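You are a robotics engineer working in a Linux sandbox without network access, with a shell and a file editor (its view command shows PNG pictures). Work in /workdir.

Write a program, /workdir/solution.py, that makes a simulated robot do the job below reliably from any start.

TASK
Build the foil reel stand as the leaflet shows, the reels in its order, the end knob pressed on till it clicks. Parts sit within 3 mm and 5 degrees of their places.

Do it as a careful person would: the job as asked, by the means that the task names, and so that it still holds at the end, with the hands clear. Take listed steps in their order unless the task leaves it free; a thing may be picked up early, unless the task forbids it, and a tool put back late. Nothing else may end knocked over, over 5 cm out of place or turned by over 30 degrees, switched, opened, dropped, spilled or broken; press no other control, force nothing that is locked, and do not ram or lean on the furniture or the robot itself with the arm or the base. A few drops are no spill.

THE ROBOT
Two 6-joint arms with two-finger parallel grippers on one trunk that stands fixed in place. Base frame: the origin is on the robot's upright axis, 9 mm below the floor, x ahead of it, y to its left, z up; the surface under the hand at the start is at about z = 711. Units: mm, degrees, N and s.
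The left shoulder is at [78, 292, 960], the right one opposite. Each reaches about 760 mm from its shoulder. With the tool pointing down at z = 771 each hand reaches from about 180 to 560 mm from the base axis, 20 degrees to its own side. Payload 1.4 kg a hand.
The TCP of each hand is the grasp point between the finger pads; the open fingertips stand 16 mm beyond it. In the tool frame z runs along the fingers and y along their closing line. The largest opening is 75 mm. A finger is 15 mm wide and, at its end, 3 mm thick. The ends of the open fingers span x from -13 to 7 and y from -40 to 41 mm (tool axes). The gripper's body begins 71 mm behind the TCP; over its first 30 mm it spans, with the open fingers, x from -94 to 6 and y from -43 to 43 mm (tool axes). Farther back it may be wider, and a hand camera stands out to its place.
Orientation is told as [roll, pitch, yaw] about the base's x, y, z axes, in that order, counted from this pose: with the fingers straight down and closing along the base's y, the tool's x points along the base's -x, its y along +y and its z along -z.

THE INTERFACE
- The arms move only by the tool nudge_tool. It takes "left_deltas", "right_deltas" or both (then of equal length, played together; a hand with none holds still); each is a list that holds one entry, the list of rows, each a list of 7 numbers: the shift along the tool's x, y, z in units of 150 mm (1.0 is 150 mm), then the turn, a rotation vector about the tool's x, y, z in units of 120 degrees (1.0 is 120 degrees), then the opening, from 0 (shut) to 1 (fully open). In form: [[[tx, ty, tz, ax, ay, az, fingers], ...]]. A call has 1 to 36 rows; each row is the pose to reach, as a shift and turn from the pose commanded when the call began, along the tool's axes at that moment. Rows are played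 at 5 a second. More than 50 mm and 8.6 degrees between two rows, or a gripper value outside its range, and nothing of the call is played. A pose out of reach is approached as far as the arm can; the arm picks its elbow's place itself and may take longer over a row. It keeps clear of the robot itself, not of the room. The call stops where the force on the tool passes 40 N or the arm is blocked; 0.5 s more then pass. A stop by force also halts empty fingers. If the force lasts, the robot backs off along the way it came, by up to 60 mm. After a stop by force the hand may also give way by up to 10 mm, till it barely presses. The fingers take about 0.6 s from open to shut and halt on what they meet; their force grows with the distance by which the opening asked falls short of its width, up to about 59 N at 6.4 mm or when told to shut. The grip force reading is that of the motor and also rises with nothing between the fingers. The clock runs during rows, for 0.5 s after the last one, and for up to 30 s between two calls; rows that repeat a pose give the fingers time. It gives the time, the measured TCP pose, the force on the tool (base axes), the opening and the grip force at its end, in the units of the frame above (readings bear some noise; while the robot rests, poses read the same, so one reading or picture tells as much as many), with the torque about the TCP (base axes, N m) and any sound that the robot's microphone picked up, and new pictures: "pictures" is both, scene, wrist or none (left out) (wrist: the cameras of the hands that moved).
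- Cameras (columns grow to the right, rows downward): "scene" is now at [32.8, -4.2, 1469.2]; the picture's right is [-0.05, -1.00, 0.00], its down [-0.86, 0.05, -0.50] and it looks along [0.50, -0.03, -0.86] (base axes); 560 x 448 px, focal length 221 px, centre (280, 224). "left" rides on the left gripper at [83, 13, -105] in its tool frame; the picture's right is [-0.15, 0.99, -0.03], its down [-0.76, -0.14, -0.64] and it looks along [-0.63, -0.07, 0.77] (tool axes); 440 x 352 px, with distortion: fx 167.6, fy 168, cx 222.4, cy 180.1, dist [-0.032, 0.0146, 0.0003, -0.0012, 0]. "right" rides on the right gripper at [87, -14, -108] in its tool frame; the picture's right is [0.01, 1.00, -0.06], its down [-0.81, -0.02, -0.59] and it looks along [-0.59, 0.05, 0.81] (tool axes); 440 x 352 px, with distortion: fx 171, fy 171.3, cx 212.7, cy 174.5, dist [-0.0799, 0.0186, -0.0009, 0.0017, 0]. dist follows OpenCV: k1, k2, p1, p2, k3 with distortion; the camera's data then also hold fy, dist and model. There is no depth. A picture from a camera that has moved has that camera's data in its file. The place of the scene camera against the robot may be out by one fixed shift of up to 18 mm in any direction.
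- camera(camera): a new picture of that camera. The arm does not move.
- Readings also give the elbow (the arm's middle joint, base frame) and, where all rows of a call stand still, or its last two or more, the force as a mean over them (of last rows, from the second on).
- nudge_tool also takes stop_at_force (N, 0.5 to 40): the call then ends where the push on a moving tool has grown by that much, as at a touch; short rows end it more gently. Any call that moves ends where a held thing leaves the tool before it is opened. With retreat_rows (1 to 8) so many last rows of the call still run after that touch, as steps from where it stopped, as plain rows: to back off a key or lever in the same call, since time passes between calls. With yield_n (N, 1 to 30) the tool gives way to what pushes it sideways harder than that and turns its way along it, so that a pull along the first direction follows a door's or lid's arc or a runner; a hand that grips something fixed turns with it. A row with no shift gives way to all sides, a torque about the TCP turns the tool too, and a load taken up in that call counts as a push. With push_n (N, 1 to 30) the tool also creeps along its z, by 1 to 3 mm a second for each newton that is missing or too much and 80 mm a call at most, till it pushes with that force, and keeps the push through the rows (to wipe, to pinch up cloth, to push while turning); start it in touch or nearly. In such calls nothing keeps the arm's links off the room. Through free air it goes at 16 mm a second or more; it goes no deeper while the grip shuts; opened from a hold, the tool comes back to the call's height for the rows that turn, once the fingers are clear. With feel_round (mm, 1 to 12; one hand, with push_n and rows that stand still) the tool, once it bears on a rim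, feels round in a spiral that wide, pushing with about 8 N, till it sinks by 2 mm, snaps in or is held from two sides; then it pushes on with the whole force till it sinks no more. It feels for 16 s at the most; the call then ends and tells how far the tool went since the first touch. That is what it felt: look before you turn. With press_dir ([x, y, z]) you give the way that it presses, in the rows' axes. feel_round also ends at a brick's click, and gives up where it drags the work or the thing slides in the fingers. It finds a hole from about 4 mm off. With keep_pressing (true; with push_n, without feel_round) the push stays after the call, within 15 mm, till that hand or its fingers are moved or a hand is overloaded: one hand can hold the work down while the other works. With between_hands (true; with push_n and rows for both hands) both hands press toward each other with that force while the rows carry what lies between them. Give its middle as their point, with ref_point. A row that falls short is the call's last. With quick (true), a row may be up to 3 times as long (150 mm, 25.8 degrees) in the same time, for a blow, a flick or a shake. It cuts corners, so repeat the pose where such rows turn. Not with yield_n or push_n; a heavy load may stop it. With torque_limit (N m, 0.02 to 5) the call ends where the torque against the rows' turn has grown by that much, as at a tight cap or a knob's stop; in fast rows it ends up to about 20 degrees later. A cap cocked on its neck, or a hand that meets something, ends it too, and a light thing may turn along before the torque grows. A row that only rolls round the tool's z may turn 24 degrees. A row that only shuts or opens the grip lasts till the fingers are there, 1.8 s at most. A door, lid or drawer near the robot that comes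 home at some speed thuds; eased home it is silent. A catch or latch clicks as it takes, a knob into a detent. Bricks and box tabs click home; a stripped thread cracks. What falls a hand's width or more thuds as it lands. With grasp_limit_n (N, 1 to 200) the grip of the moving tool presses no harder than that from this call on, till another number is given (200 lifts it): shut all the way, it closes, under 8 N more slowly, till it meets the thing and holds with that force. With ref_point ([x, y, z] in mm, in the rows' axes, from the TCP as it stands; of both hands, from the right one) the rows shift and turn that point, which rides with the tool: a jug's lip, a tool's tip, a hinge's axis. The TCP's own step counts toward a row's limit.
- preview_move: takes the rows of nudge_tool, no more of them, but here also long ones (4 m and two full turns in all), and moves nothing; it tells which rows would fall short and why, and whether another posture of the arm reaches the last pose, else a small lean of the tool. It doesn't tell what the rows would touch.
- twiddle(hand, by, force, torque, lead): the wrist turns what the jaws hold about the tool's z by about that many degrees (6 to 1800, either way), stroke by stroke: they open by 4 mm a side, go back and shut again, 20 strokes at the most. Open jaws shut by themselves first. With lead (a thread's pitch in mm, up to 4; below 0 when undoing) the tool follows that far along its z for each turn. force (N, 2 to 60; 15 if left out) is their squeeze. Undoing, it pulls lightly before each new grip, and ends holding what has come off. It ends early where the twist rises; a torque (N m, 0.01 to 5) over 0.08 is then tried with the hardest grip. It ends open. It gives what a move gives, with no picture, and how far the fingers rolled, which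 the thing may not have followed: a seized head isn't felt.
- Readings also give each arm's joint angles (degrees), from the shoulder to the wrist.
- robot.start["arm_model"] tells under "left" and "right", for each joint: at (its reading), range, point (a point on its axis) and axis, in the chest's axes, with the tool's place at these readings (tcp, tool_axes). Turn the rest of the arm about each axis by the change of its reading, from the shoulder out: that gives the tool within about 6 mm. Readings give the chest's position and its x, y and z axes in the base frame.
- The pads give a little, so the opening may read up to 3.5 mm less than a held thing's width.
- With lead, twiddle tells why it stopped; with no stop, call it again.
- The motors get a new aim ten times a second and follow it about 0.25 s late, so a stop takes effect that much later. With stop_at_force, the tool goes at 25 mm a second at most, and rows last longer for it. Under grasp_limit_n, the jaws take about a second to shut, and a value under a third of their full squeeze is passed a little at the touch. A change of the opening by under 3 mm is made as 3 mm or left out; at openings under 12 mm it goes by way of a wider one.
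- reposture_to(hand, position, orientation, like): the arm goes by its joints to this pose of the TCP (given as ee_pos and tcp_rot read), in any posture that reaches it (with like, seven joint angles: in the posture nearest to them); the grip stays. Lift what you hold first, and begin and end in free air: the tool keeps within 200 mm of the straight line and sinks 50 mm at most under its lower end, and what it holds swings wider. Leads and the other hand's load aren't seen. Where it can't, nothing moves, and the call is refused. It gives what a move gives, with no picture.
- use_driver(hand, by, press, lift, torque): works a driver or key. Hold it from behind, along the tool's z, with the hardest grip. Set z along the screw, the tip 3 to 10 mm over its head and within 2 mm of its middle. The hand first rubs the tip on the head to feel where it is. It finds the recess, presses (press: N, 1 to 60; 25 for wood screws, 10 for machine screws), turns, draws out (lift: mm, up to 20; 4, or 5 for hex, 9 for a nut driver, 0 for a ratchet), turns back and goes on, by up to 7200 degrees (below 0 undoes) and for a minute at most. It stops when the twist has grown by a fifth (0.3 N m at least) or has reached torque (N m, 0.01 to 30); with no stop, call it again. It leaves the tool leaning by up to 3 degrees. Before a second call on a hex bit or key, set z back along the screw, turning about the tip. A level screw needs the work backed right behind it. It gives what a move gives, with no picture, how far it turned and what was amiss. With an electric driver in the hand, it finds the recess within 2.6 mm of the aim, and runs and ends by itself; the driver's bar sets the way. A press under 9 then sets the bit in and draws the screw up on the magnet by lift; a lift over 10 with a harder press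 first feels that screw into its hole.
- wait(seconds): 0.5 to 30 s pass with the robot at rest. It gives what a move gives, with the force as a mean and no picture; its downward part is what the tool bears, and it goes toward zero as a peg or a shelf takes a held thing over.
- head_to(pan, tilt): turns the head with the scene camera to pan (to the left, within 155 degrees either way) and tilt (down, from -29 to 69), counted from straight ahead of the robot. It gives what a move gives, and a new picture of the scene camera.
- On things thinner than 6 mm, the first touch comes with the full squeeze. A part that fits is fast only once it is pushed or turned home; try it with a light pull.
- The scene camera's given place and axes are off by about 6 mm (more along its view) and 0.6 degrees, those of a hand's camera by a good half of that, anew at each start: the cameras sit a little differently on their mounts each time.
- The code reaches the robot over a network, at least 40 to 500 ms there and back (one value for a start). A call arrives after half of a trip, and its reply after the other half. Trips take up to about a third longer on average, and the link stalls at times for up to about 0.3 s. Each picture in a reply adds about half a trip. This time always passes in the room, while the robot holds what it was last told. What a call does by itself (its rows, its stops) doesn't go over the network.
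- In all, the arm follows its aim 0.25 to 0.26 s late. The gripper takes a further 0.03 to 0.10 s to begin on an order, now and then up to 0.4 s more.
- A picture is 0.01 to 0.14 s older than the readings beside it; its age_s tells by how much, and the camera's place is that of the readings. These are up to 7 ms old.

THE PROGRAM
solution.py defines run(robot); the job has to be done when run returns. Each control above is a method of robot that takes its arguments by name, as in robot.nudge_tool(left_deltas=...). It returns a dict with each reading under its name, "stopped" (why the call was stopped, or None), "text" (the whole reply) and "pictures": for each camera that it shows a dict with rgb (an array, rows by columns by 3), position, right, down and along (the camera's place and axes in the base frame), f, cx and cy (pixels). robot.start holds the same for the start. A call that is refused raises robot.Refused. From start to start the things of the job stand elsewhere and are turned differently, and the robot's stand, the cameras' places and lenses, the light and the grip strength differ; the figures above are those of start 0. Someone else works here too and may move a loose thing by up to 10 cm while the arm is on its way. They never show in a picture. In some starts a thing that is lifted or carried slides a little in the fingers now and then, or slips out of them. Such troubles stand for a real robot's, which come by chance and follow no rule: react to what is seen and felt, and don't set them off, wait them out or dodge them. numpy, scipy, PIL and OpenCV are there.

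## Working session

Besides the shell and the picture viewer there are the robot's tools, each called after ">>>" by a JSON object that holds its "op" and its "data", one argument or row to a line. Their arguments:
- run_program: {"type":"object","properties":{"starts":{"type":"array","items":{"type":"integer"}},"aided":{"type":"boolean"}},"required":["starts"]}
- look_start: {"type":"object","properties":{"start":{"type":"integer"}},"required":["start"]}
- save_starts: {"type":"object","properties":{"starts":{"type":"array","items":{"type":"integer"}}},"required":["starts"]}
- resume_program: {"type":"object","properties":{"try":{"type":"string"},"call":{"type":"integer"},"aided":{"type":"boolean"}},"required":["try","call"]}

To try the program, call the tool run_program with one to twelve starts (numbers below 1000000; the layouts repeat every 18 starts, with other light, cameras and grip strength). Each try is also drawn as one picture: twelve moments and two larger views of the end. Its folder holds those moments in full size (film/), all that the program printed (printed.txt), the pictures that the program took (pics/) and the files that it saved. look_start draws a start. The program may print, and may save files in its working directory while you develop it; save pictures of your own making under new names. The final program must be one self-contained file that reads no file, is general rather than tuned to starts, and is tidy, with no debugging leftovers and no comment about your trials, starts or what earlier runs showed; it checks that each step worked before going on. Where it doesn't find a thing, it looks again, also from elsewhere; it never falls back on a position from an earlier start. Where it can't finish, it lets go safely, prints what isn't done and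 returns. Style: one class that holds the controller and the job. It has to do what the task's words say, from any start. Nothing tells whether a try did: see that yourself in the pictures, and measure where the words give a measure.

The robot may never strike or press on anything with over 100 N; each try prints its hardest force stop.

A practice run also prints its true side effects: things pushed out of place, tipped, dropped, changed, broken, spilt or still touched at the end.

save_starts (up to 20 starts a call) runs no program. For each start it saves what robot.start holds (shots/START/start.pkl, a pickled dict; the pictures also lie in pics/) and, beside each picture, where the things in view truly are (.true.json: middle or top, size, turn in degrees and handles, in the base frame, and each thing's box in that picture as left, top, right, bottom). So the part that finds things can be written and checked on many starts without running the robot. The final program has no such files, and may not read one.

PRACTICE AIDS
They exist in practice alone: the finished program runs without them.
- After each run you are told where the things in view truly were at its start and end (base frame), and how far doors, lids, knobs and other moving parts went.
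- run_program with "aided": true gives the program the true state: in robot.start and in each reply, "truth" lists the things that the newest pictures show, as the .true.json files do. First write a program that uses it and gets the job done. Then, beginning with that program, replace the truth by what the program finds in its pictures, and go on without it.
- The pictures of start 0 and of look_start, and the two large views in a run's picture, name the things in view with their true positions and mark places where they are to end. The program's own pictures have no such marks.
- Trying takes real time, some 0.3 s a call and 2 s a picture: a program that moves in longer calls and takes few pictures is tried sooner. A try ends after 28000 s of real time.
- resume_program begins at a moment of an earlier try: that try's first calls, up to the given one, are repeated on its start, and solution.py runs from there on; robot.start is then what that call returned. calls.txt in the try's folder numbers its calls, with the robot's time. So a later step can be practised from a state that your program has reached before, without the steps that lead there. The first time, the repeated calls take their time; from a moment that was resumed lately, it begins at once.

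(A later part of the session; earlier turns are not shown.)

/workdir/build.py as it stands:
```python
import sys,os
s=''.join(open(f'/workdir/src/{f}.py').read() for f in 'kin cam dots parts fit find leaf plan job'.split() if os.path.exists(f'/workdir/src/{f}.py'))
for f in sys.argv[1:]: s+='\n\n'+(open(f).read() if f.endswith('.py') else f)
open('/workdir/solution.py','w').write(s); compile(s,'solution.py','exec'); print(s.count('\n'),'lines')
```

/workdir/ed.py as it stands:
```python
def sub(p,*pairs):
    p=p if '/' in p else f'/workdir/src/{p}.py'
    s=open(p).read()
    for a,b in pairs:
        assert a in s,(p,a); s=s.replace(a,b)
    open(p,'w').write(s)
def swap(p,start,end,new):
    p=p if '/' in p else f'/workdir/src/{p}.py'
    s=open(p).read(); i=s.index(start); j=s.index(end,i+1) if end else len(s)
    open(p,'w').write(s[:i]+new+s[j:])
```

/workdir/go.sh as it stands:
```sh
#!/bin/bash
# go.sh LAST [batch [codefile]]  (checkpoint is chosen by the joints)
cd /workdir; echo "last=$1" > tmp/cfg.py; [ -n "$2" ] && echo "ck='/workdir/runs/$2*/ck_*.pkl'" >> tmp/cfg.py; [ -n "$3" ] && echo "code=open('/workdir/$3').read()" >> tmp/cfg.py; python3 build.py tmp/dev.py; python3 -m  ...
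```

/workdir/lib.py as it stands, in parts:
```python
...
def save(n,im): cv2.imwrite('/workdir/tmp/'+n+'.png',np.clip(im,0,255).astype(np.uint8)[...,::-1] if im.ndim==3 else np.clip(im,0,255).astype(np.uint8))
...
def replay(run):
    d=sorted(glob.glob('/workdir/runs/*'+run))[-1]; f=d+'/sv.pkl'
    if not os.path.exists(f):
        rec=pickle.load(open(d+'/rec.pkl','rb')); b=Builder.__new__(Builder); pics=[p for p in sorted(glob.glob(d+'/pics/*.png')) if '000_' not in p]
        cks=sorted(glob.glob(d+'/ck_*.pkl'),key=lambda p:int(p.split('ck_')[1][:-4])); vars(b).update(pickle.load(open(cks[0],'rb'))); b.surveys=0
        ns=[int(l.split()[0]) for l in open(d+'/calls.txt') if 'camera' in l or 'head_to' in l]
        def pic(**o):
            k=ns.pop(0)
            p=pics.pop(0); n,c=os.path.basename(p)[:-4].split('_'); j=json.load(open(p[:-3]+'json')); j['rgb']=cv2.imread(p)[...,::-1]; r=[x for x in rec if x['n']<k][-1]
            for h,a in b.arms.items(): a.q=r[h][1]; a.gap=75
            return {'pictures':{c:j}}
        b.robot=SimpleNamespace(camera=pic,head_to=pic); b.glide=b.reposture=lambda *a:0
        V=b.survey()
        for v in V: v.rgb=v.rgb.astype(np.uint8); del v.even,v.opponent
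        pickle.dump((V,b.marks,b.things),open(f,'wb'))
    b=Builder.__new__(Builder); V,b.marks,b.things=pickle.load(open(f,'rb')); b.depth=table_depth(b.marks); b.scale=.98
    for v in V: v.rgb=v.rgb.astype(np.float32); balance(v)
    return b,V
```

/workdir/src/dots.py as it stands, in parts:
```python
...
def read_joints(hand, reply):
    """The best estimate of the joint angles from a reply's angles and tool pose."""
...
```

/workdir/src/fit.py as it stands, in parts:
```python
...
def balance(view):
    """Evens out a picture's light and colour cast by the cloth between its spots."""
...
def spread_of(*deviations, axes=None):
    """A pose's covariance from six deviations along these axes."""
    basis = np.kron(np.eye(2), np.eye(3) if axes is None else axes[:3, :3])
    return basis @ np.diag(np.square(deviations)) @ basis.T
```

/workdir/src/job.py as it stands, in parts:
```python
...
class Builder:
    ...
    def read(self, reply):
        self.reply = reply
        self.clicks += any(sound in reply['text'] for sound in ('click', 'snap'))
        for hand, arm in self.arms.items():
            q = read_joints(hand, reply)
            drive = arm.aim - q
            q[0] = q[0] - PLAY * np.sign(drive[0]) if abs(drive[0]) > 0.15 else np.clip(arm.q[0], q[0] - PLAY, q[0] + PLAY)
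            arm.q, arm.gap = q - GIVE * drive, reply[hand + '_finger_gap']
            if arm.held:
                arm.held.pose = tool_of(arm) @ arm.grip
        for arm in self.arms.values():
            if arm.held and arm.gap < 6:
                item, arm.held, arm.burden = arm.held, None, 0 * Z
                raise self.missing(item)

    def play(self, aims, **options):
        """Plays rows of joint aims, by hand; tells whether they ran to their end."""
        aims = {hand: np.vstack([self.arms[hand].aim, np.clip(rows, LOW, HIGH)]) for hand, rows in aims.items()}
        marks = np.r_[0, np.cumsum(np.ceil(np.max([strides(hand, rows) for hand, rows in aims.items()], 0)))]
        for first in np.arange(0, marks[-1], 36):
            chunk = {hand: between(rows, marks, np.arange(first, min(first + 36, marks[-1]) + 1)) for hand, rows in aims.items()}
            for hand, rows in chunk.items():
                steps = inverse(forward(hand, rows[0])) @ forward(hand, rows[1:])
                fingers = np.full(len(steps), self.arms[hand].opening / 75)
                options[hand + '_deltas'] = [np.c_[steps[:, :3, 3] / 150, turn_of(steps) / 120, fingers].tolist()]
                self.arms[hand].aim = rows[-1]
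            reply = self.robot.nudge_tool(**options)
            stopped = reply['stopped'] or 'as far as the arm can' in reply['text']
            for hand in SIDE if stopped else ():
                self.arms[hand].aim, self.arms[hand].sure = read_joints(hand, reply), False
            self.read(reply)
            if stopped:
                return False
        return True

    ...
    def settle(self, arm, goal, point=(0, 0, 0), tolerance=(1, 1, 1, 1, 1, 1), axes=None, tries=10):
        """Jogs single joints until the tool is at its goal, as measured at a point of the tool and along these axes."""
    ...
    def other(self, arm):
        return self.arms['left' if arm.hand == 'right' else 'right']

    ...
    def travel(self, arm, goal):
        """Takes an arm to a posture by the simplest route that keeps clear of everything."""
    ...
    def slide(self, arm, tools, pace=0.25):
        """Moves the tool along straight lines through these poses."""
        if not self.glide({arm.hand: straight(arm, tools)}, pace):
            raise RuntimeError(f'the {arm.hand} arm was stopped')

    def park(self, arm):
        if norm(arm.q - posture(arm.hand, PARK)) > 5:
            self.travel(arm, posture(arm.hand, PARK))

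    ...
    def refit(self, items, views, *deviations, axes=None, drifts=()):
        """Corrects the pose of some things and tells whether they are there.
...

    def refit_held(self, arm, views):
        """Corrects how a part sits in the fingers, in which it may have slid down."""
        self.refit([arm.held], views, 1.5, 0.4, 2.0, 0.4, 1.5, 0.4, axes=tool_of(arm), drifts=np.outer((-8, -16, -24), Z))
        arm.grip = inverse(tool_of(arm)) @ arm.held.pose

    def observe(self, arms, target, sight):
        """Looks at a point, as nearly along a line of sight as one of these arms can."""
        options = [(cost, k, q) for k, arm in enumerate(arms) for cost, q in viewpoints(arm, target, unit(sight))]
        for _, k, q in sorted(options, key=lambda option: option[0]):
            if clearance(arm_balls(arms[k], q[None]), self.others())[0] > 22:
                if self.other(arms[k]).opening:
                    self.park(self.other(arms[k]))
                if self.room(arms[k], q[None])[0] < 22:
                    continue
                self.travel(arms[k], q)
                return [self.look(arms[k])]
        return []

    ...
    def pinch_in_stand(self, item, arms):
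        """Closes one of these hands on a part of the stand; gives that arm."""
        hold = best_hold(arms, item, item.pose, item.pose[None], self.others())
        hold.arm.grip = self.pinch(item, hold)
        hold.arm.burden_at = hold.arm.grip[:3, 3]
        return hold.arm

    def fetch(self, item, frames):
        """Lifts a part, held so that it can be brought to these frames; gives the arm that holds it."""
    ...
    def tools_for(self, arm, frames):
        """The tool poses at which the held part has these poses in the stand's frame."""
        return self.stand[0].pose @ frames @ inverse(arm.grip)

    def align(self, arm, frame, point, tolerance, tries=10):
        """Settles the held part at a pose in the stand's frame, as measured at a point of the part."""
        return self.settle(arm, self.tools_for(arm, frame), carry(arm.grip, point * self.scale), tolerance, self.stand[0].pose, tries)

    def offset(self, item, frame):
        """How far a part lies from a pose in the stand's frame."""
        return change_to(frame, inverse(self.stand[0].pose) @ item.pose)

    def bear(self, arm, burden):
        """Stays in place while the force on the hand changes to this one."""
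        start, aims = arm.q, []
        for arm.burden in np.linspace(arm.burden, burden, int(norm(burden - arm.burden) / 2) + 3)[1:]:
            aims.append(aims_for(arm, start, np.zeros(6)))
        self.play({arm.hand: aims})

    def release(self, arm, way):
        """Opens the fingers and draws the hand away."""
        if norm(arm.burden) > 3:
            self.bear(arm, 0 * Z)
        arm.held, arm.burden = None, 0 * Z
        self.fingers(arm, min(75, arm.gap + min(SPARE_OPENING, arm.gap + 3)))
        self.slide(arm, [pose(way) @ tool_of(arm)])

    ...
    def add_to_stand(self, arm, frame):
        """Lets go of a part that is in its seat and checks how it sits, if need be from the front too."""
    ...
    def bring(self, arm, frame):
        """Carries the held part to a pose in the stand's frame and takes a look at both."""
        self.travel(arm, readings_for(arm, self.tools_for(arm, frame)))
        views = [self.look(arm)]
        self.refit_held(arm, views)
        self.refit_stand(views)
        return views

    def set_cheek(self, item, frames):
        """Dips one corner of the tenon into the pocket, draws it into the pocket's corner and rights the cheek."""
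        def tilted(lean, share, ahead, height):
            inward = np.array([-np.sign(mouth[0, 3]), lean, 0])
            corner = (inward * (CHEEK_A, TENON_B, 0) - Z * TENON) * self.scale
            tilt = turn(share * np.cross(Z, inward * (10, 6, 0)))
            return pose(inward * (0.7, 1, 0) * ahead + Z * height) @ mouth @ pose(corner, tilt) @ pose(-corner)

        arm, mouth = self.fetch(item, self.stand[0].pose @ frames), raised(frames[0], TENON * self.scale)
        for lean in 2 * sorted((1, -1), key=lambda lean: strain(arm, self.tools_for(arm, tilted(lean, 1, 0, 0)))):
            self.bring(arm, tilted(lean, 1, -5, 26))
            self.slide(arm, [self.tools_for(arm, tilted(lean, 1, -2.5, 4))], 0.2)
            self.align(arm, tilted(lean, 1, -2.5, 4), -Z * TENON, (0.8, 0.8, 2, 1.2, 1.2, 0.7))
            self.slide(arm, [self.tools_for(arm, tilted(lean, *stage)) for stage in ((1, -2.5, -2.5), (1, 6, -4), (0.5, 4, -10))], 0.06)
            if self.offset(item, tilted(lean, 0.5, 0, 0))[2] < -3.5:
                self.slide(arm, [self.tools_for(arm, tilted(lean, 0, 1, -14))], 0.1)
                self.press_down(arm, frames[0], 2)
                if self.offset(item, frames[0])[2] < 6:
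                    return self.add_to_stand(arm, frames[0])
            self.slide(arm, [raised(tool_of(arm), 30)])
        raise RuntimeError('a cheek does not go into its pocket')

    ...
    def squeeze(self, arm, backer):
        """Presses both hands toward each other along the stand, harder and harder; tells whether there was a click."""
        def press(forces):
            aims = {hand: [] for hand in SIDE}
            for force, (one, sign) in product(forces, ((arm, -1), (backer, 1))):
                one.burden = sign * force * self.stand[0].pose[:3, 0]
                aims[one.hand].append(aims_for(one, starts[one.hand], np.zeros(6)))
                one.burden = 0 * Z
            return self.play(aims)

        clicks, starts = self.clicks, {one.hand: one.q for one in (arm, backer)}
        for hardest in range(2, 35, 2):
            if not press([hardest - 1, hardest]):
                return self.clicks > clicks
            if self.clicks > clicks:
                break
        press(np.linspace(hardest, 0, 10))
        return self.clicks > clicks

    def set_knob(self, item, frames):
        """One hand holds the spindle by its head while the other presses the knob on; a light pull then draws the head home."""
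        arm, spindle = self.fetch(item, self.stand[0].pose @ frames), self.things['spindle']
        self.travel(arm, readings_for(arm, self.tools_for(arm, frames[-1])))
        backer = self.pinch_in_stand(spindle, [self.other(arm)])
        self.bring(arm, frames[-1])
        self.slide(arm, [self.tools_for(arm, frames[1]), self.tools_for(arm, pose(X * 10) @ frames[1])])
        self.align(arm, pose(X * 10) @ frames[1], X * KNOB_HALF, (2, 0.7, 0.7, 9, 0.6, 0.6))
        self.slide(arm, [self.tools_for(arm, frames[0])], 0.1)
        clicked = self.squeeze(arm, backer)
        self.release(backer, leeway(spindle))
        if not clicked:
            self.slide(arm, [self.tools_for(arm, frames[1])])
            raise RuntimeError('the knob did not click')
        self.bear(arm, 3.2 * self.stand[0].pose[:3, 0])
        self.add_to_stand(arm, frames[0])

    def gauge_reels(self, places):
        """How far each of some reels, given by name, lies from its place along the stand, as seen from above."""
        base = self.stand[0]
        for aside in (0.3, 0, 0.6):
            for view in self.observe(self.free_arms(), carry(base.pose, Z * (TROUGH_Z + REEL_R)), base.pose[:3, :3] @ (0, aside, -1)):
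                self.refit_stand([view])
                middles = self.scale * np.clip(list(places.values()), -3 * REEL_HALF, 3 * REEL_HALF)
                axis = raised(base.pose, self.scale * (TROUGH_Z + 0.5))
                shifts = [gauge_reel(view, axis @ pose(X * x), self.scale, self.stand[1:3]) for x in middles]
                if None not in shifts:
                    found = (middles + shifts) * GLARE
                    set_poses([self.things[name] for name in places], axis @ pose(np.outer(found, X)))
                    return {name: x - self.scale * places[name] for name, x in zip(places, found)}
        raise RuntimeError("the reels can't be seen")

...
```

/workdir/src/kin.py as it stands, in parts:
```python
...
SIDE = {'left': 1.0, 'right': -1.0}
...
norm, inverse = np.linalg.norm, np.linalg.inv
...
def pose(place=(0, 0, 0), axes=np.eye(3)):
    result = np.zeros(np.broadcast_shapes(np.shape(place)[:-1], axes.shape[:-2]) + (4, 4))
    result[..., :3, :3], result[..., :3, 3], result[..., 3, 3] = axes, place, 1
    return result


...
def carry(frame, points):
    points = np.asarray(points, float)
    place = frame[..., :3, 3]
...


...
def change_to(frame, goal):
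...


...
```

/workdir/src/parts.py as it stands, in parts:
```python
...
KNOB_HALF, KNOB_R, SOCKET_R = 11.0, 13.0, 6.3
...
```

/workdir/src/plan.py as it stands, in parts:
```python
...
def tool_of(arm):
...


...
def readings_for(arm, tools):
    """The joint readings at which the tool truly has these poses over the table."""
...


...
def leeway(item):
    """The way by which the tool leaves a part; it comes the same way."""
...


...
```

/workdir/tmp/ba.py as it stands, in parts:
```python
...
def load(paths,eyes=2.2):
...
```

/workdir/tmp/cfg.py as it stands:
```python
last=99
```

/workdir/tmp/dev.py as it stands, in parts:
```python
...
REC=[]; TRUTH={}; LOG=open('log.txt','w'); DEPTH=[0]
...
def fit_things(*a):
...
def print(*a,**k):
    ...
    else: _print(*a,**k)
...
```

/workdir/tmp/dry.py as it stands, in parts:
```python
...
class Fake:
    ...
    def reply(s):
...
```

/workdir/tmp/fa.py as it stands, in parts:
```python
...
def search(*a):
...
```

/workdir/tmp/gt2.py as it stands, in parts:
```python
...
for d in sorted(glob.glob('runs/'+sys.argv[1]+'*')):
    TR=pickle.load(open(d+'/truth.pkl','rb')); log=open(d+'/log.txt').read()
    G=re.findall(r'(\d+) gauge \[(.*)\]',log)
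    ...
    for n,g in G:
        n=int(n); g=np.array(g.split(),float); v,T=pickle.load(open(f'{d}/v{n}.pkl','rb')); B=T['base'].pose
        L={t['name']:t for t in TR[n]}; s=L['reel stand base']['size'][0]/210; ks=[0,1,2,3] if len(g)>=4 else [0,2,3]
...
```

```bash
cd /workdir && cat rc.py; cat > tmp/sq.py <<'E'
from lib import *
import re
for d in sorted(glob.glob('runs/'+sys.argv[1]+'*')):
    log=open(d+'/log.txt').read(); m=re.search(r'(\d+) fit knob.*\n.*fit base.*\n(?:.*slide.*\n)? *(\d+) settle(?s:.*?)(\d+) fingers right',log)
    if not m: continue
    n0,n1,n2=map(int,m.groups()); v,T=pickle.load(open(f'{d}/v{n0}.pkl','rb')); B=T['base'].pose; REC={r['n']:r for r in pickle.load(open(d+'/rec.pkl','rb'))}
    ck=pickle.load(open(max([p for p in glob.glob(d+'/ck_*.pkl') if int(p.split('_')[-1][:-4])<n0],key=os.path.getmtime),'rb')); A={'left':v.state,'right':ck['arms']['right']}
    def at(n,h): A[h].q=REC[n][h][1]; return inverse(B)@tool_of(A[h])
    sn=re.search(r'(\d+) nudge_tool None .*snap',log); last=int(sn[1])-1 if sn else n2-1
    print(d[-2:],'snap at' if sn else 'none',2*(last-n1),'L',change_to(at(n1,'left'),at(last,'left')).round().astype(int),'R',change_to(at(n1,'right'),at(last,'right')).round().astype(int),'zR',at(n1,'right')[:3,2].round(1),'zL',at(n1,'left')[:3,2].round(1))
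    if len(sys.argv)>2:
        for n in range(n1,n2): print(n,*[change_to(at(n1,h),at(n,h)).round(1) for h in SIDE],*[(REC[n][h][3]@B[:3,:3]).round().astype(int) for h in SIDE])
        print([REC[n1][h][1].round() for h in SIDE])
E
./py tmp/sq.py 040_start82 v | sed 's/  */ /g';  ./py tmp/sq.py 0[34][0567] | sed 's/  */ /g'
```

```text
from lib import *
# rc.py RUN hand from to
d=sorted(glob.glob('runs/*'+sys.argv[1]))[-1]; R=pickle.load(open(d+'/rec.pkl','rb')); h={'l':'left','r':'right'}[sys.argv[2]]; lo,hi=map(int,sys.argv[3:5])
R=[r for r in R if lo<=r['n']<=hi]; print('q',R[0][h][1].round(0))
for a,b in zip(R,R[1:]): print(b['n'],'dq',b[h][1]-a[h][1],'aim-q',b[h][0]-b[h][1],'dT',change_to(forward(h,a[h][1]),forward(h,b[h][1]))[:3].round(1))
82 none 28 L [22 0 -4 0 -1 0] R [-10 -2 4 0 1 1] zR [-0.6 -0. -0.8] zL [ 0.6 0.2 -0.8]
278 [ 0. 0. 0. -0. -0. 0.] [ 0. 0. 0. -0. -0. 0.] [0 1 0] [-1 2 0]
279 [ 8.3 -1.2 -5.6 -0.5 0.1 1.2] [ 0.1 0.1 -0.1 0. -0. -0. ] [-3 3 0] [0 0 0]
280 [ 7.9 -1.2 -5.9 -0.5 0.1 1.2] [ 0.1 -0.3 -0. -0. -0.1 0. ] [-2 0 0] [3 0 1]
281 [ 8.1 -1.2 -6.1 -0.4 0.2 1.3] [ 0.1 -0.4 -0.1 -0. -0.1 -0. ] [-4 1 0] [ 4 1 -1]
282 [ 8.7 -1. -6.1 -0.4 0.3 1.2] [ 0.3 -0.3 -0.2 -0. -0.2 -0. ] [-7 0 0] [7 1 0]
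283 [ 9. -0.9 -6.1 -0.4 0.3 1.3] [ 0.2 -0.6 -0.2 -0.1 -0.2 -0.1] [-8 -2 0] [ 9 -1 1]
284 [ 9.5 -0.6 -6.2 -0.4 0.4 1.3] [ 0. -0.8 -0.3 -0. -0.3 -0.1] [-10 1 0] [10 -1 1]
285 [ 9.8 -0.4 -6. -0.3 0.4 1.3] [-0.1 -1.1 -0.3 -0.1 -0.3 -0. ] [-13 0 -1] [12 1 0]
286 [10.2 -0.4 -6.4 -0.3 0.5 1.3] [ 0.2 -1.3 -0. -0. -0.4 -0.1] [-13 0 -1] [15 0 0]
287 [10.3 -0.1 -6.3 -0.2 0.5 1.3] [ 0.1 -1.5 -0.3 -0.1 -0.4 -0.1] [-15 1 -1] [17 1 1]
288 [10.8 0.3 -6.1 -0.2 0.6 1.4] [ 0. -1.4 -0.4 -0.1 -0.4 -0.2] [-17 1 -1] [18 1 0]
289 [11.1 0.9 -6. -0.1 0.6 1.5] [ 0.1 -1.8 -0.4 -0.1 -0.6 -0.2] [-20 3 0] [20 1 0]
290 [11.6 1. -5.9 -0. 0.7 1.6] [-0. -1.8 -0.3 -0. -0.6 -0.2] [-22 1 -1] [22 0 0]
291 [11.7 1.5 -6.1 0.1 0.7 1.6] [-0.3 -2. -0.4 -0.1 -0.6 -0.3] [-23 1 -2] [25 0 1]
292 [21.5 0.2 -3.6 0.2 -1.2 0.4] [-9.6 -2.1 3.9 0.4 1.4 0.8] [-25 1 -1] [24 0 0]
[array([ 10., 53., 81., 31., 50., -94.]), array([ 22., 53., 84., 21., 57., -49.])]
19 snap at 20 L [19 0 -1 0 1 1] R [1 1 0 0 0 0] zR [-0.2 0. -1. ] zL [ 0.7 0.1 -0.6]
22 snap at 20 L [25 -4 -1 0 1 0] R [ 0 -1 -1 0 -1 0] zR [-0.7 0. -0.7] zL [ 0.6 0. -0.8]
26 snap at 18 L [22 1 0 1 1 0] R [-1 -2 0 0 0 0] zR [-0.6 -0. -0.8] zL [ 0.6 0.2 -0.8]
27 snap at 20 L [19 -1 0 -1 0 1] R [ 0 -2 -1 0 -1 0] zR [-0.6 0. -0.8] zL [ 0.6 0. -0.8]
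31 snap at 18 L [20 0 0 0 1 1] R [ 0 -1 -1 0 -1 0] zR [-0.6 0. -0.8] zL [ 0.6 0.2 -0.7]
38 snap at 22 L [21 -2 -2 0 0 0] R [ 0 -1 -1 0 -1 0] zR [-0.6 0. -0.8] zL [ 0.6 0. -0.8]
39 snap at 22 L [20 -2 -1 0 0 0] R [ 1 -1 -1 0 -1 0] zR [-0.6 -0. -0.8] zL [ 0.6 0. -0.8]
42 snap at 18 L [22 -1 0 0 1 0] R [ 0 -1 -1 0 -1 0] zR [-0.6 -0. -0.8] zL [ 0.6 0.3 -0.7]
48 snap at 22 L [20 -3 0 0 1 1] R [-1 0 -1 0 -1 0] zR [-0.2 -0. -1. ] zL [ 0.7 0.2 -0.7]
51 snap at 16 L [20 0 0 0 1 0] R [ 0 -1 0 0 0 0] zR [-0.6 0. -0.8] zL [ 0.6 0. -0.8]
52 snap at 22 L [20 -3 -1 0 1 1] R [ 0 -1 -1 0 -1 0] zR [-0.4 -0. -0.9] zL [ 0.7 -0. -0.7]
53 snap at 16 L [23 -2 0 0 0 0] R [-2 0 0 0 0 0] zR [-0.5 0. -0.8] zL [ 0.6 0. -0.8]
54 snap at 20 L [23 0 -2 0 1 0] R [-1 -2 -1 0 -1 0] zR [-0.6 0. -0.8] zL [ 0.6 0.2 -0.8]
55 snap at 18 L [20 -1 0 0 1 0] R [ 0 -1 -1 0 0 0] zR [-0.4 0. -0.9] zL [ 0.7 -0. -0.8]
56 snap at 20 L [19 -3 -1 0 1 0] R [ 1 -1 -1 0 -1 0] zR [-0.6 -0. -0.8] zL [ 0.6 0. -0.8]
58 snap at 20 L [21 -3 -1 -1 0 0] R [-1 -1 -1 0 0 0] zR [-0.5 0. -0.8] zL [ 0.7 -0. -0.7]
59 snap at 20 L [20 -2 0 -1 0 0] R [-1 -1 0 0 -1 0] zR [-0.6 -0. -0.8] zL [ 0.6 0.2 -0.7]
63 snap at 16 L [24 -2 1 0 0 0] R [ 0 -1 -1 0 0 0] zR [-0.7 -0. -0.7] zL [ 0.6 0. -0.8]
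64 snap at 14 L [23 2 -1 0 1 0] R [ 0 -1 0 0 0 0] zR [-0.6 -0. -0.8] zL [ 0.6 0.2 -0.7]
65 snap at 22 L [19 -1 -2 0 0 1] R [-2 0 0 0 0 0] zR [-0.5 0.2 -0.8] zL [ 0.6 0. -0.8]
66 snap at 18 L [20 -2 0 -1 1 1] R [ 0 0 -1 0 0 0] zR [-0.2 -0. -1. ] zL [ 0.7 0.2 -0.7]
67 snap at 18 L [20 0 -1 0 0 1] R [-1 -1 0 0 -1 0] zR [-0.6 -0. -0.8] zL [ 0.6 0.2 -0.8]
68 snap at 18 L [18 0 1 0 2 0] R [ 0 0 0 0 -1 0] zR [-0.6 0. -0.8] zL [ 0.6 -0. -0.8]
57 snap at 18 L [19 -1 -1 0 0 0] R [ 1 -1 -1 0 0 0] zR [-0.6 -0. -0.8] zL [ 0.6 -0. -0.8]
60 snap at 20 L [22 -1 -1 0 0 0] R [ 1 -1 -1 0 -1 0] zR [-0.6 0. -0.8] zL [ 0.6 0.3 -0.7]
61 snap at 20 L [22 3 -1 0 0 0] R [ 1 -2 -1 0 0 0] zR [-0.6 -0. -0.8] zL [ 0.5 0.2 -0.8]
69 snap at 16 L [21 0 0 0 1 0] R [-1 -1 0 0 0 0] zR [-0.6 -0. -0.8] zL [ 0.7 0. -0.7]
70 snap at 18 L [23 -2 0 0 0 0] R [-1 -1 -1 0 0 0] zR [-0.5 0. -0.8] zL [ 0.7 0. -0.7]
71 snap at 24 L [21 -3 -1 0 1 0] R [-2 1 -1 0 -1 0] zR [-0.4 -0. -0.9] zL [ 0.7 0. -0.7]
80 snap at 24 L [23 -2 -1 0 1 0] R [-3 -2 -1 0 -1 0] zR [-0.4 0. -0.9] zL [ 0.7 0. -0.7]
81 snap at 20 L [20 -1 0 0 1 0] R [ 1 -2 -1 0 -1 0] zR [-0.6 -0. -0.8] zL [ 0.7 0. -0.7]
82 none 28 L [22 0 -4 0 -1 0] R [-10 -2 4 0 1 1] zR [-0.6 -0. -0.8] zL [ 0.6 0.2 -0.8]
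85 snap at 18 L [21 -1 0 0 1 0] R [-1 -1 0 0 -1 0] zR [-0.6 0. -0.8] zL [ 0.7 0.2 -0.7]
86 snap at 20 L [20 -1 0 0 0 0] R [ 0 0 0 0 -1 0] zR [-0.6 -0. -0.8] zL [ 0.7 -0. -0.7]
```

```bash
cd /workdir && cat > solution.py <<'E'
def run(robot):
    robot.camera(camera='left'); robot.camera(camera='right')
E
```

```text
(no output)
```

>>> {"op": "resume_program", "data": {
  "try": "040_start82",
  "call": 291
}}

```text
start 82: the program ran to its end; ended at 570 s after 2 calls; force stops 0; side effects: reel spindle is still touched; reel knob is still touched; picture: runs/041_start82/film.png
truly, at the start (base frame, mm): reel stand base middle [610.0, -89.0, 716.0], turned 98.0 degrees; stand cheek middle [584.0, 259.0, 758.0], turned -85.0 degrees; stand cheek middle [589.0, 195.0, 758.0], turned -85.0 degrees; copper foil reel middle [437.0, 163.0, 734.0], turned 165.0 degrees; silver foil reel middle [426.0, 286.0, 734.0], turned 164.0 degrees; red foil reel middle [442.0, 101.0, 734.0], turned 79.0 degrees; dark foil reel middle [431.0, 225.0, 734.0], turned 165.0 degrees; steel spindle middle [441.0, -235.0, 721.0], turned 4.0 degrees; top bar middle [508.0, -253.0, 710.0], turned 98.0 degrees; blue end knob middle [423.0, -33.0, 718.0], turned -85.0 degrees
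truly, at the end (base frame, mm): reel stand base middle [528.0, 33.0, 716.0], turned -101.0 degrees; stand cheek middle [542.0, 100.0, 758.0], turned -101.0 degrees; stand cheek middle [516.0, -33.0, 758.0], turned -101.0 degrees; copper foil reel middle [537.0, 76.0, 752.0], turned -12.0 degrees; silver foil reel middle [532.0, 49.0, 752.0], turned -11.0 degrees; red foil reel middle [526.0, 21.0, 752.0], turned -11.0 degrees; dark foil reel middle [521.0, -6.0, 752.0], turned -11.0 degrees; steel spindle middle [527.0, 28.0, 753.0], turned -16.0 degrees; top bar middle [508.0, -253.0, 710.0], turned 98.0 degrees; blue end knob middle [546.0, 131.0, 748.0], turned 173.0 degrees; leaflet middle [813.0, -55.0, 845.0], turned -84.0 degrees
```

>>> {"op": "resume_program", "data": {
  "try": "040_start82",
  "call": 292
}}

```text
start 82: the program ran to its end; ended at 571 s after 2 calls; force stops 0; side effects: reel spindle is still touched; reel knob is still touched; picture: runs/042_start82/film.png
truly, at the start (base frame, mm): reel stand base middle [610.0, -89.0, 716.0], turned 98.0 degrees; stand cheek middle [584.0, 259.0, 758.0], turned -85.0 degrees; stand cheek middle [589.0, 195.0, 758.0], turned -85.0 degrees; copper foil reel middle [437.0, 163.0, 734.0], turned 165.0 degrees; silver foil reel middle [426.0, 286.0, 734.0], turned 164.0 degrees; red foil reel middle [442.0, 101.0, 734.0], turned 79.0 degrees; dark foil reel middle [431.0, 225.0, 734.0], turned 165.0 degrees; steel spindle middle [441.0, -235.0, 721.0], turned 4.0 degrees; top bar middle [508.0, -253.0, 710.0], turned 98.0 degrees; blue end knob middle [423.0, -33.0, 718.0], turned -85.0 degrees
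truly, at the end (base frame, mm): reel stand base middle [528.0, 33.0, 716.0], turned -101.0 degrees; stand cheek middle [542.0, 100.0, 758.0], turned -101.0 degrees; stand cheek middle [516.0, -33.0, 758.0], turned -101.0 degrees; copper foil reel middle [537.0, 76.0, 752.0], turned -11.0 degrees; silver foil reel middle [532.0, 49.0, 752.0], turned -11.0 degrees; red foil reel middle [526.0, 21.0, 752.0], turned -11.0 degrees; dark foil reel middle [521.0, -6.0, 752.0], turned -11.0 degrees; steel spindle middle [527.0, 28.0, 753.0], turned -17.0 degrees; top bar middle [508.0, -253.0, 710.0], turned 98.0 degrees; blue end knob middle [546.0, 131.0, 748.0], turned 173.0 degrees; leaflet middle [813.0, -55.0, 845.0], turned -84.0 degrees
```

```bash
cd /workdir && ./go.sh 99 && python3 -c "
from PIL import Image; import glob
F=sorted(glob.glob('runs/04[12]_start82/pics/*.png')); print(F)
F=[f for f in F if 'scene' not in f][-4:]
o=Image.new('RGB',(1200,900))
for i,f in enumerate(F): o.paste(Image.open(f).crop((120,60,320,210)).resize((600,450),Image.BICUBIC),(600*(i%2),450*(i//2)))
o.save('tmp/a.png')"
```

```text
1987 lines
['runs/041_start82/pics/333_left.png', 'runs/041_start82/pics/334_right.png', 'runs/042_start82/pics/335_left.png', 'runs/042_start82/pics/336_right.png']
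```

View /workdir/tmp/a.png

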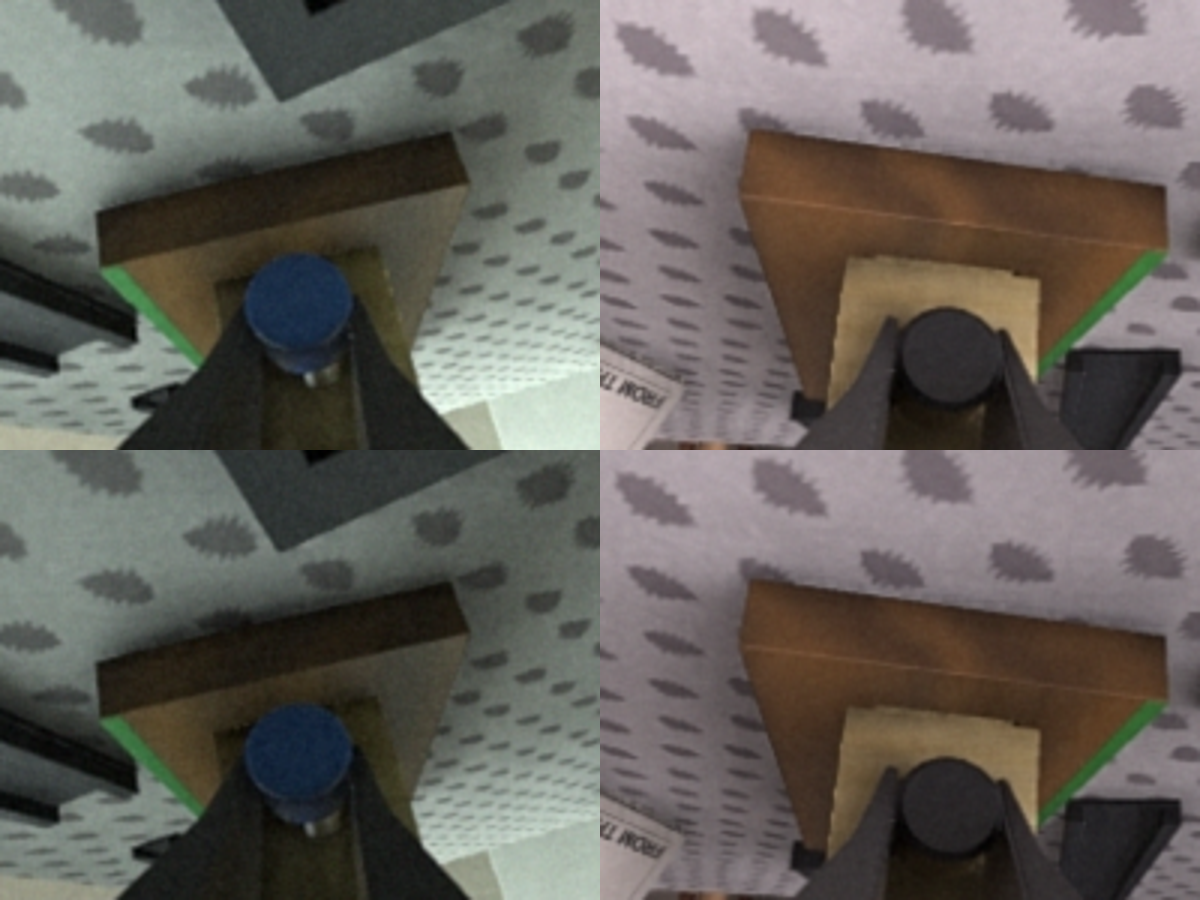

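```bash
cd /workdir && cat lib.py | head -40; cat > tmp/q.py <<'E'
from lib import *
d='runs/040_start72'
for n in (48,63,78):
    v,T=pickle.load(open(f'{d}/v{n}.pkl','rb')); v.rgb=v.rgb.astype(np.float32); balance(v); it=T['cheek 1']; p0=it.pose; tool=tool_of(v.state); print(v.state.gap)
    for dz,wide in product((-24,-32,-40),(0.8,6)):
        it.pose=pose(Z*dz)@p0; f=fit_things([v],[it],[t for t in T.values() if t is not it],spread_of(3,0.8,4,0.8,3,0.8,axes=tool)+spread_of(0,0,0,0,0,wide,axes=p0))
        print(n,dz,wide,'%.2f/%d'%(f.share,f.count),change_to(p0,it.pose))
E
./py tmp/q.py
```

```text
import pickle,json,glob,os,sys,time
for f in os.environ.get('PARTS','kin cam dots parts fit find leaf plan job').split():
    p=f'/workdir/src/{f}.py'
    if os.path.exists(p): exec(compile(open(p).read(),p,'exec'))
np.set_printoptions(precision=2,suppress=True,linewidth=170)
def save(n,im): cv2.imwrite('/workdir/tmp/'+n+'.png',np.clip(im,0,255).astype(np.uint8)[...,::-1] if im.ndim==3 else np.clip(im,0,255).astype(np.uint8))
def ortho(v,F,a,b,ra,rb,off=(0,0,0),sc=4,grid=10):
    A,B=np.meshgrid(np.arange(ra[0],ra[1],1/sc),np.arange(rb[0],rb[1],1/sc))
    P=carry(F,A[...,None]*a+B[...,None]*b+np.array(off)); im=np.ascontiguousarray(np.clip(sample(v.rgb.astype(np.float32),project(v,P))*1.4,0,255).astype(np.uint8))
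    for x in range(int(np.ceil(ra[0]/grid))*grid,ra[1],grid):
        for y in range(int(np.ceil(rb[0]/grid))*grid,rb[1],grid): cv2.circle(im,(int((x-ra[0])*sc),int((y-rb[0])*sc)),2 if x%50==0 and y%50==0 else 1,(255,0,0) if x==0 or y==0 else (0,255,255),-1)
    return im
def tile(ims,cols):
    H=max(i.shape[0] for i in ims);W=max(i.shape[1] for i in ims)
    ims=[cv2.copyMakeBorder(i,0,H-i.shape[0],0,W-i.shape[1],0) for i in ims]
    while len(ims)%cols: ims.append(np.zeros_like(ims[0]))
    return np.vstack([np.hstack(ims[i:i+cols]) for i in range(0,len(ims),cols)])
def draw(v,items,sc=3,crop=None,rot=True,allv=False):
    im=cv2.resize(np.clip(v.rgb,0,255).astype(np.uint8),None,fx=sc,fy=sc,interpolation=cv2.INTER_CUBIC); eye=v.pose[:3,3]; PP=[]
    for it in items:
        if not any(b.lines or b.rings for b in it.shape): continue
        P,_=edge_points(it,eye,max(1,1.5*np.linalg.norm(it.pose[:3,3]-eye)/v.focal[0])); d,_,_=cast(items+getattr(v,'hands',[]),eye,unit(P-eye))
        p=project(v,P[allv|(d>np.linalg.norm(P-eye,axis=1)-2)]); p=p[in_picture(v,p)]; PP.append(p)
        for x,y in ((p+.5)*sc).astype(int): im[y,x]=(0,255,255)
    if crop and len(PP[0]):
        c=((PP[0].min(0)+PP[0].max(0))/2*sc).astype(int); c=np.clip(c,crop//2,np.array(im.shape[1::-1])-crop//2); im=im[c[1]-crop//2:c[1]+crop//2,c[0]-crop//2:c[0]+crop//2]
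    return np.ascontiguousarray(im[::-1,::-1]) if rot and v.size[0]==440 else im
def survey_of(s):
    B=pickle.load(open(sorted(glob.glob(f'runs/*_start{s}/survey.pkl'))[-1],'rb'))
    for a in B['arms'].values(): a.errors=np.delete(a.errors,range(12,18))
    for v in [B['scene']]+B['views']:
        v.rgb=v.rgb.astype(np.float32); v.hands=[]; balance(v); v.state=getattr(v,'state',None)
        if v.state: v.hands=[SimpleNamespace(kind='hand',pose=v.pose@inverse(moved(v.state.eye,B['arms'][v.state.hand].errors[18:24])),scale=1,shape=hand_shape(75))]
    return SimpleNamespace(**B)
def truth_of(s):
    T={}
    for f in glob.glob(f'/workdir/shots/{s}/pics/*.true.json'):
        d=json.load(open(f))
        for t in (d if isinstance(d,list) else d['things']): T[t['name']]=t
    return T
6.5
48 -24 0.8 0.53/114 [  5.17  -2.64 -31.68  -0.14  -4.4   -2.26]
48 -24 6 0.80/74 [  4.09  -2.75 -30.68  -0.18  -5.85  -2.84]
48 -32 0.8 0.53/114 [  3.56  -2.69 -36.01  -0.03  -0.48  -1.63]
48 -32 6 0.54/118 [  3.15  -3.07 -35.37   0.05  -0.55  -2.79]
48 -40 0.8 0.46/110 [  3.09  -2.63 -39.62   0.13   2.3   -0.74]
48 -40 6 0.48/111 [  3.3   -2.82 -38.75   0.11   1.63  -1.28]
6.5
63 -24 0.8 0.50/70 [ -2.29   3.34 -20.52   0.44   2.72  -2.33]
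63 -24 6 0.49/78 [  1.92   0.07 -25.86  -0.27   1.88  -7.09]
63 -32 0.8 0.60/99 [ -9.16   2.01 -29.28   0.3   -1.23  -2.26]
63 -32 6 0.48/141 [ -4.29  -2.28 -36.81  -0.58   4.52  -9.67]
63 -40 0.8 0.55/101 [ -3.99   1.49 -36.67   0.7    3.21  -1.05]
63 -40 6 0.52/122 [ -3.25  -1.41 -38.51  -0.15   6.1   -7.12]
6.5
78 -24 0.8 0.49/74 [ -5.04   4.27 -26.19   2.51   4.89  -4.27]
78 -24 6 0.28/137 [ -2.43   2.18 -18.33   2.81  -0.22 -10.5 ]
78 -32 0.8 0.48/74 [ -5.27   4.74 -26.6    2.49   4.53  -3.1 ]
78 -32 6 0.27/146 [ -2.7    0.26 -31.83   2.94   0.95 -10.76]
78 -40 0.8 0.71/60 [ -6.87   2.57 -37.33   2.59   0.29  -4.11]
78 -40 6 0.38/102 [ -0.93   0.91 -38.37   2.72   1.78  -6.81]
```

```bash
cd /workdir && python3 - <<'E'
from ed import *
sub('job',('''            stopped = reply['stopped'] or 'as far as the arm can' in reply['text']
            for hand in SIDE if stopped else ():
                self.arms[hand].aim, self.arms[hand].sure = read_joints(hand, reply), False
            self.read(reply)
            if stopped:
                return False
''','''            short = reply['stopped'] or 'as far as the arm can' in reply['text']
            for hand, arm in self.arms.items() if short else ():
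                arm.aim, arm.sure = read_joints(hand, reply) if reply['stopped'] else arm.aim, False
            self.read(reply)
            if short:
                return False
'''),("arm.held and arm.gap < 6","arm.held and arm.gap < 3"),
('''            if not press([hardest - 1, hardest]):
                return self.clicks > clicks
            if self.clicks > clicks:
                break
        press(np.linspace(hardest, 0, 10))
''','''            if not press([hardest - 1, hardest]) or self.clicks > clicks:
                break
        if not self.reply['stopped']:
            press(np.linspace(hardest - 2, 0, 10))
'''),("self.bring(arm, tilted(lean, 1, -5, 26))","self.bring(arm, tilted(lean, 1, -5, 36))"))
swap('job',"    def refit_held(self, arm, views):","    def observe(",'''    def refit_held(self, arm, views):
        """Corrects how a part sits in the fingers; if it has slid far down in them, the other hand looks at it from the side."""
        item, before, tool, helper = arm.held, arm.held.pose, tool_of(arm), self.other(arm)
        seen = self.refit([item], views, 1.5, 0.4, 2.0, 0.4, 1.5, 0.4, axes=tool, drifts=np.outer((-8, -16, -24), Z))
        if helper.opening and (not seen or norm(change_to(before, item.pose)[:3]) > 8 or arm.gap < 10):
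            side = np.sign((before[:3, 3] - (60, 300 * SIDE[helper.hand], 0)) @ tool[:3, 1])
            views = views + self.observe([helper], carry(before, item.shape[0].middle), side * tool[:3, 1] - 0.6 * Z)
            self.park(helper)
            if not self.refit([item], views, 2, 0.8, 2, 0.8, 2, 2, axes=tool, drifts=np.outer(range(-40, 0, 8), Z)):
                raise RuntimeError(f"the {item.kind} can't be made out in the fingers")
        arm.grip = inverse(tool) @ item.pose

''')
swap('job',"    def set_knob(self, item, frames):","    def gauge_reels(",'''    def set_knob(self, item, frames):
        """One hand holds the spindle by its head while the other presses the knob on; a light pull then draws the head home."""
        arm, spindle = self.fetch(item, self.stand[0].pose @ frames), self.things['spindle']
        self.travel(arm, readings_for(arm, self.tools_for(arm, frames[-1])))
        backer = self.pinch_in_stand(spindle, [self.other(arm)])
        self.bring(arm, frames[-1])
        self.slide(arm, [self.tools_for(arm, frames[1])])
        for attempt, aside in enumerate((0 * Z, 0 * Z, 3 * Z, -3 * Z, 3 * Y, -3 * Y)):
            self.slide(arm, [self.tools_for(arm, pose(aside - 18 * X) @ frames[0])], 0.15)
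            for depth, tries in ((-16, 10), (-9, 3)):
                self.align(arm, pose(aside + depth * X) @ frames[0], X * KNOB_HALF, (2, 0.7, 0.7, 9, 0.7, 0.7), tries)
            self.slide(arm, [self.tools_for(arm, frames[0])], 0.1)
            if self.offset(item, frames[0])[0] > -7.5 - attempt and self.squeeze(arm, backer):
                self.release(backer, leeway(spindle))
                self.bear(arm, 3.2 * self.stand[0].pose[:3, 0])
                return self.add_to_stand(arm, frames[0])
            self.slide(arm, [self.tools_for(arm, frames[1])], 0.15)
        raise RuntimeError('the knob did not click')

''')
E
./go.sh 99 040_start[78]2
```

```text
1995 lines
```

>>> {"op": "resume_program", "data": {
  "try": "040_start72",
  "call": 39,
  "aided": true
}}

```text
start 72: the program ran to its end; ended at 674 s after 331 calls; force stops 0; side effects: none; picture: runs/043_start72/film.png
truly, at the start (base frame, mm): reel stand base middle [538.0, -98.0, 726.0], turned -148.0 degrees; stand cheek middle [590.0, 173.0, 770.0], turned -101.0 degrees; stand cheek middle [577.0, 105.0, 770.0], turned -101.0 degrees; copper foil reel middle [421.0, 119.0, 745.0], turned -68.0 degrees; silver foil reel middle [446.0, 241.0, 745.0], turned 78.0 degrees; red foil reel middle [409.0, 58.0, 745.0], turned -70.0 degrees; dark foil reel middle [434.0, 180.0, 745.0], turned -70.0 degrees; steel spindle middle [314.0, -265.0, 731.0], turned 171.0 degrees; top bar middle [514.0, -317.0, 720.0], turned -2.0 degrees; blue end knob middle [354.0, -65.0, 728.0], turned 79.0 degrees
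truly, at the end (base frame, mm): reel stand base middle [507.0, -58.0, 726.0], turned -100.0 degrees; stand cheek middle [519.0, 14.0, 770.0], turned -100.0 degrees; stand cheek middle [495.0, -128.0, 770.0], turned -100.0 degrees; copper foil reel middle [514.0, -12.0, 764.0], turned -10.0 degrees; silver foil reel middle [509.0, -42.0, 764.0], turned -10.0 degrees; red foil reel middle [504.0, -72.0, 764.0], turned -9.0 degrees; dark foil reel middle [499.0, -103.0, 764.0], turned 170.0 degrees; steel spindle middle [506.0, -62.0, 765.0], turned -11.0 degrees; top bar middle [508.0, -58.0, 816.0], turned 80.0 degrees; blue end knob middle [522.0, 35.0, 765.0], turned 171.0 degrees
```

```bash
cd /workdir && ./lg 72 1000 | sed -n '1,/cheek 2/p; /CK.*knob/,/CK.*bar/p' | cut -c1-120 | head -60
```

```text
runs/043_start72
 /workdir/runs/040_start72/ck_39.pkl
 == CK 39 cheek 1 t 93.4
 42 fit cheek 0.93/92 [-0.7 0.3 0.4 0 0 0.7]
 47 settle [1 -1.2 1.9 0 -0.2 -0.3] 4 ->1.0
 48 fingers left 0 14.8 59.2 [0 0 0.]
 51 fit cheek 0.68/100 0.71/101 0.96/117 [12.9 0.5 11 -0.3 3.5 0.2]
 54 fit cheek 0.57/204 0.91/210 [14.1 0.7 10.6 -0.1 4.9 0.6]
 54 SLID cheek [-1.4 -2.4 -16.8 1.3 4.5 -1.2]
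 54 fit base 0.95/189 [0.1 -0.6 -0.4 0 0 0 ]
 55 settle [0 -0.2 1.5 0 -0.4 -0.1] 0 ->1.1
 56 slide [1.8 3.8 5.2 1 -0.6 0 ]
 56 offset cheek [-0.1 1.2 -4.4 1 -0.6 0 ]
 57 slide [1.2 1.7 2.2 0.7 -0.2 -0.2]
 59 offset cheek [1.2 1.5 2 0.4 0 0 ]
 60 fingers left 29.8 30.0 0.0 [0.3 0.7 0.2]
 62 fit base 1.00/93 [0 0.5 0.1 0 0 0.1]
 62 fit cheek 0.99/67 [0.1 -0.3 0.2 0 -0.1 0.3]
 62 offset cheek [0.1 -0.3 0.2 0 -0.1 0.3]
 == CK 62 cheek 2 t 137.7
 == CK 243 knob t 461.8
 246 fit knob 1.00/57 [-0.3 -1.5 0 0 0 -0.5]
 250 settle [-0.5 0 1.1 -0.1 -0.2 -0.4] 3 ->0.9
 251 fingers left 0 24.3 58.9 [0.5 -0.2 0.2]
 252 slide [-2.3 -3.3 -2 -0.8 0.5 0 ]
 255 fit base 0.94/217 [0.9 0 0.1 -0.1 0 0.1]
 259 settle [1.8 1.6 -0.2 0.5 -0.2 0.3] 3 ->1.2
 260 fingers right 0 24.7 59.2 [0.1 -0.1 0 ]
 262 fit knob 1.00/50 [0.3 -0.3 -1.7 0 0.9 0 ]
 262 fit base 0.88/215 0.88/204 [-0.6 0 0.3 0 0.1 -0.2]
 266 settle [-2.2 -2.2 -0.5 0.1 0.3 -0.4] 2 ->0.8
 268 settle [-1.4 -7.7 -0.4 -0.1 0.2 0.1] 2 ->1.6
 269 offset knob [-1.9 0 -0.7 -0.3 0 0.6]
 !! 279 nudge_tool None ['heard: snap']
 281 fingers right 39.7 39.5 0.0 [-0.1 -0.1 -0.1]
 283 bear left [0 0 0.] [3.2 0 0 ] [-3.2 1.1 0.1]
 284 bear left [3.2 0 0 ] [0 0 0.] [ 0.8 -0.6 0.1]
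 285 fingers left 39.3 39.5 0.0 [0.1 0 0 ]
 287 fit base 0.84/259 0.84/258 [-0.7 0.1 0.2 0 0 0 ]
 287 fit knob 1.00/60 [0.5 0.1 0 0 0 0 ]
 287 offset knob [0.5 0.1 0 0 0 0 ]
 == CK 287 bar t 529.5
```

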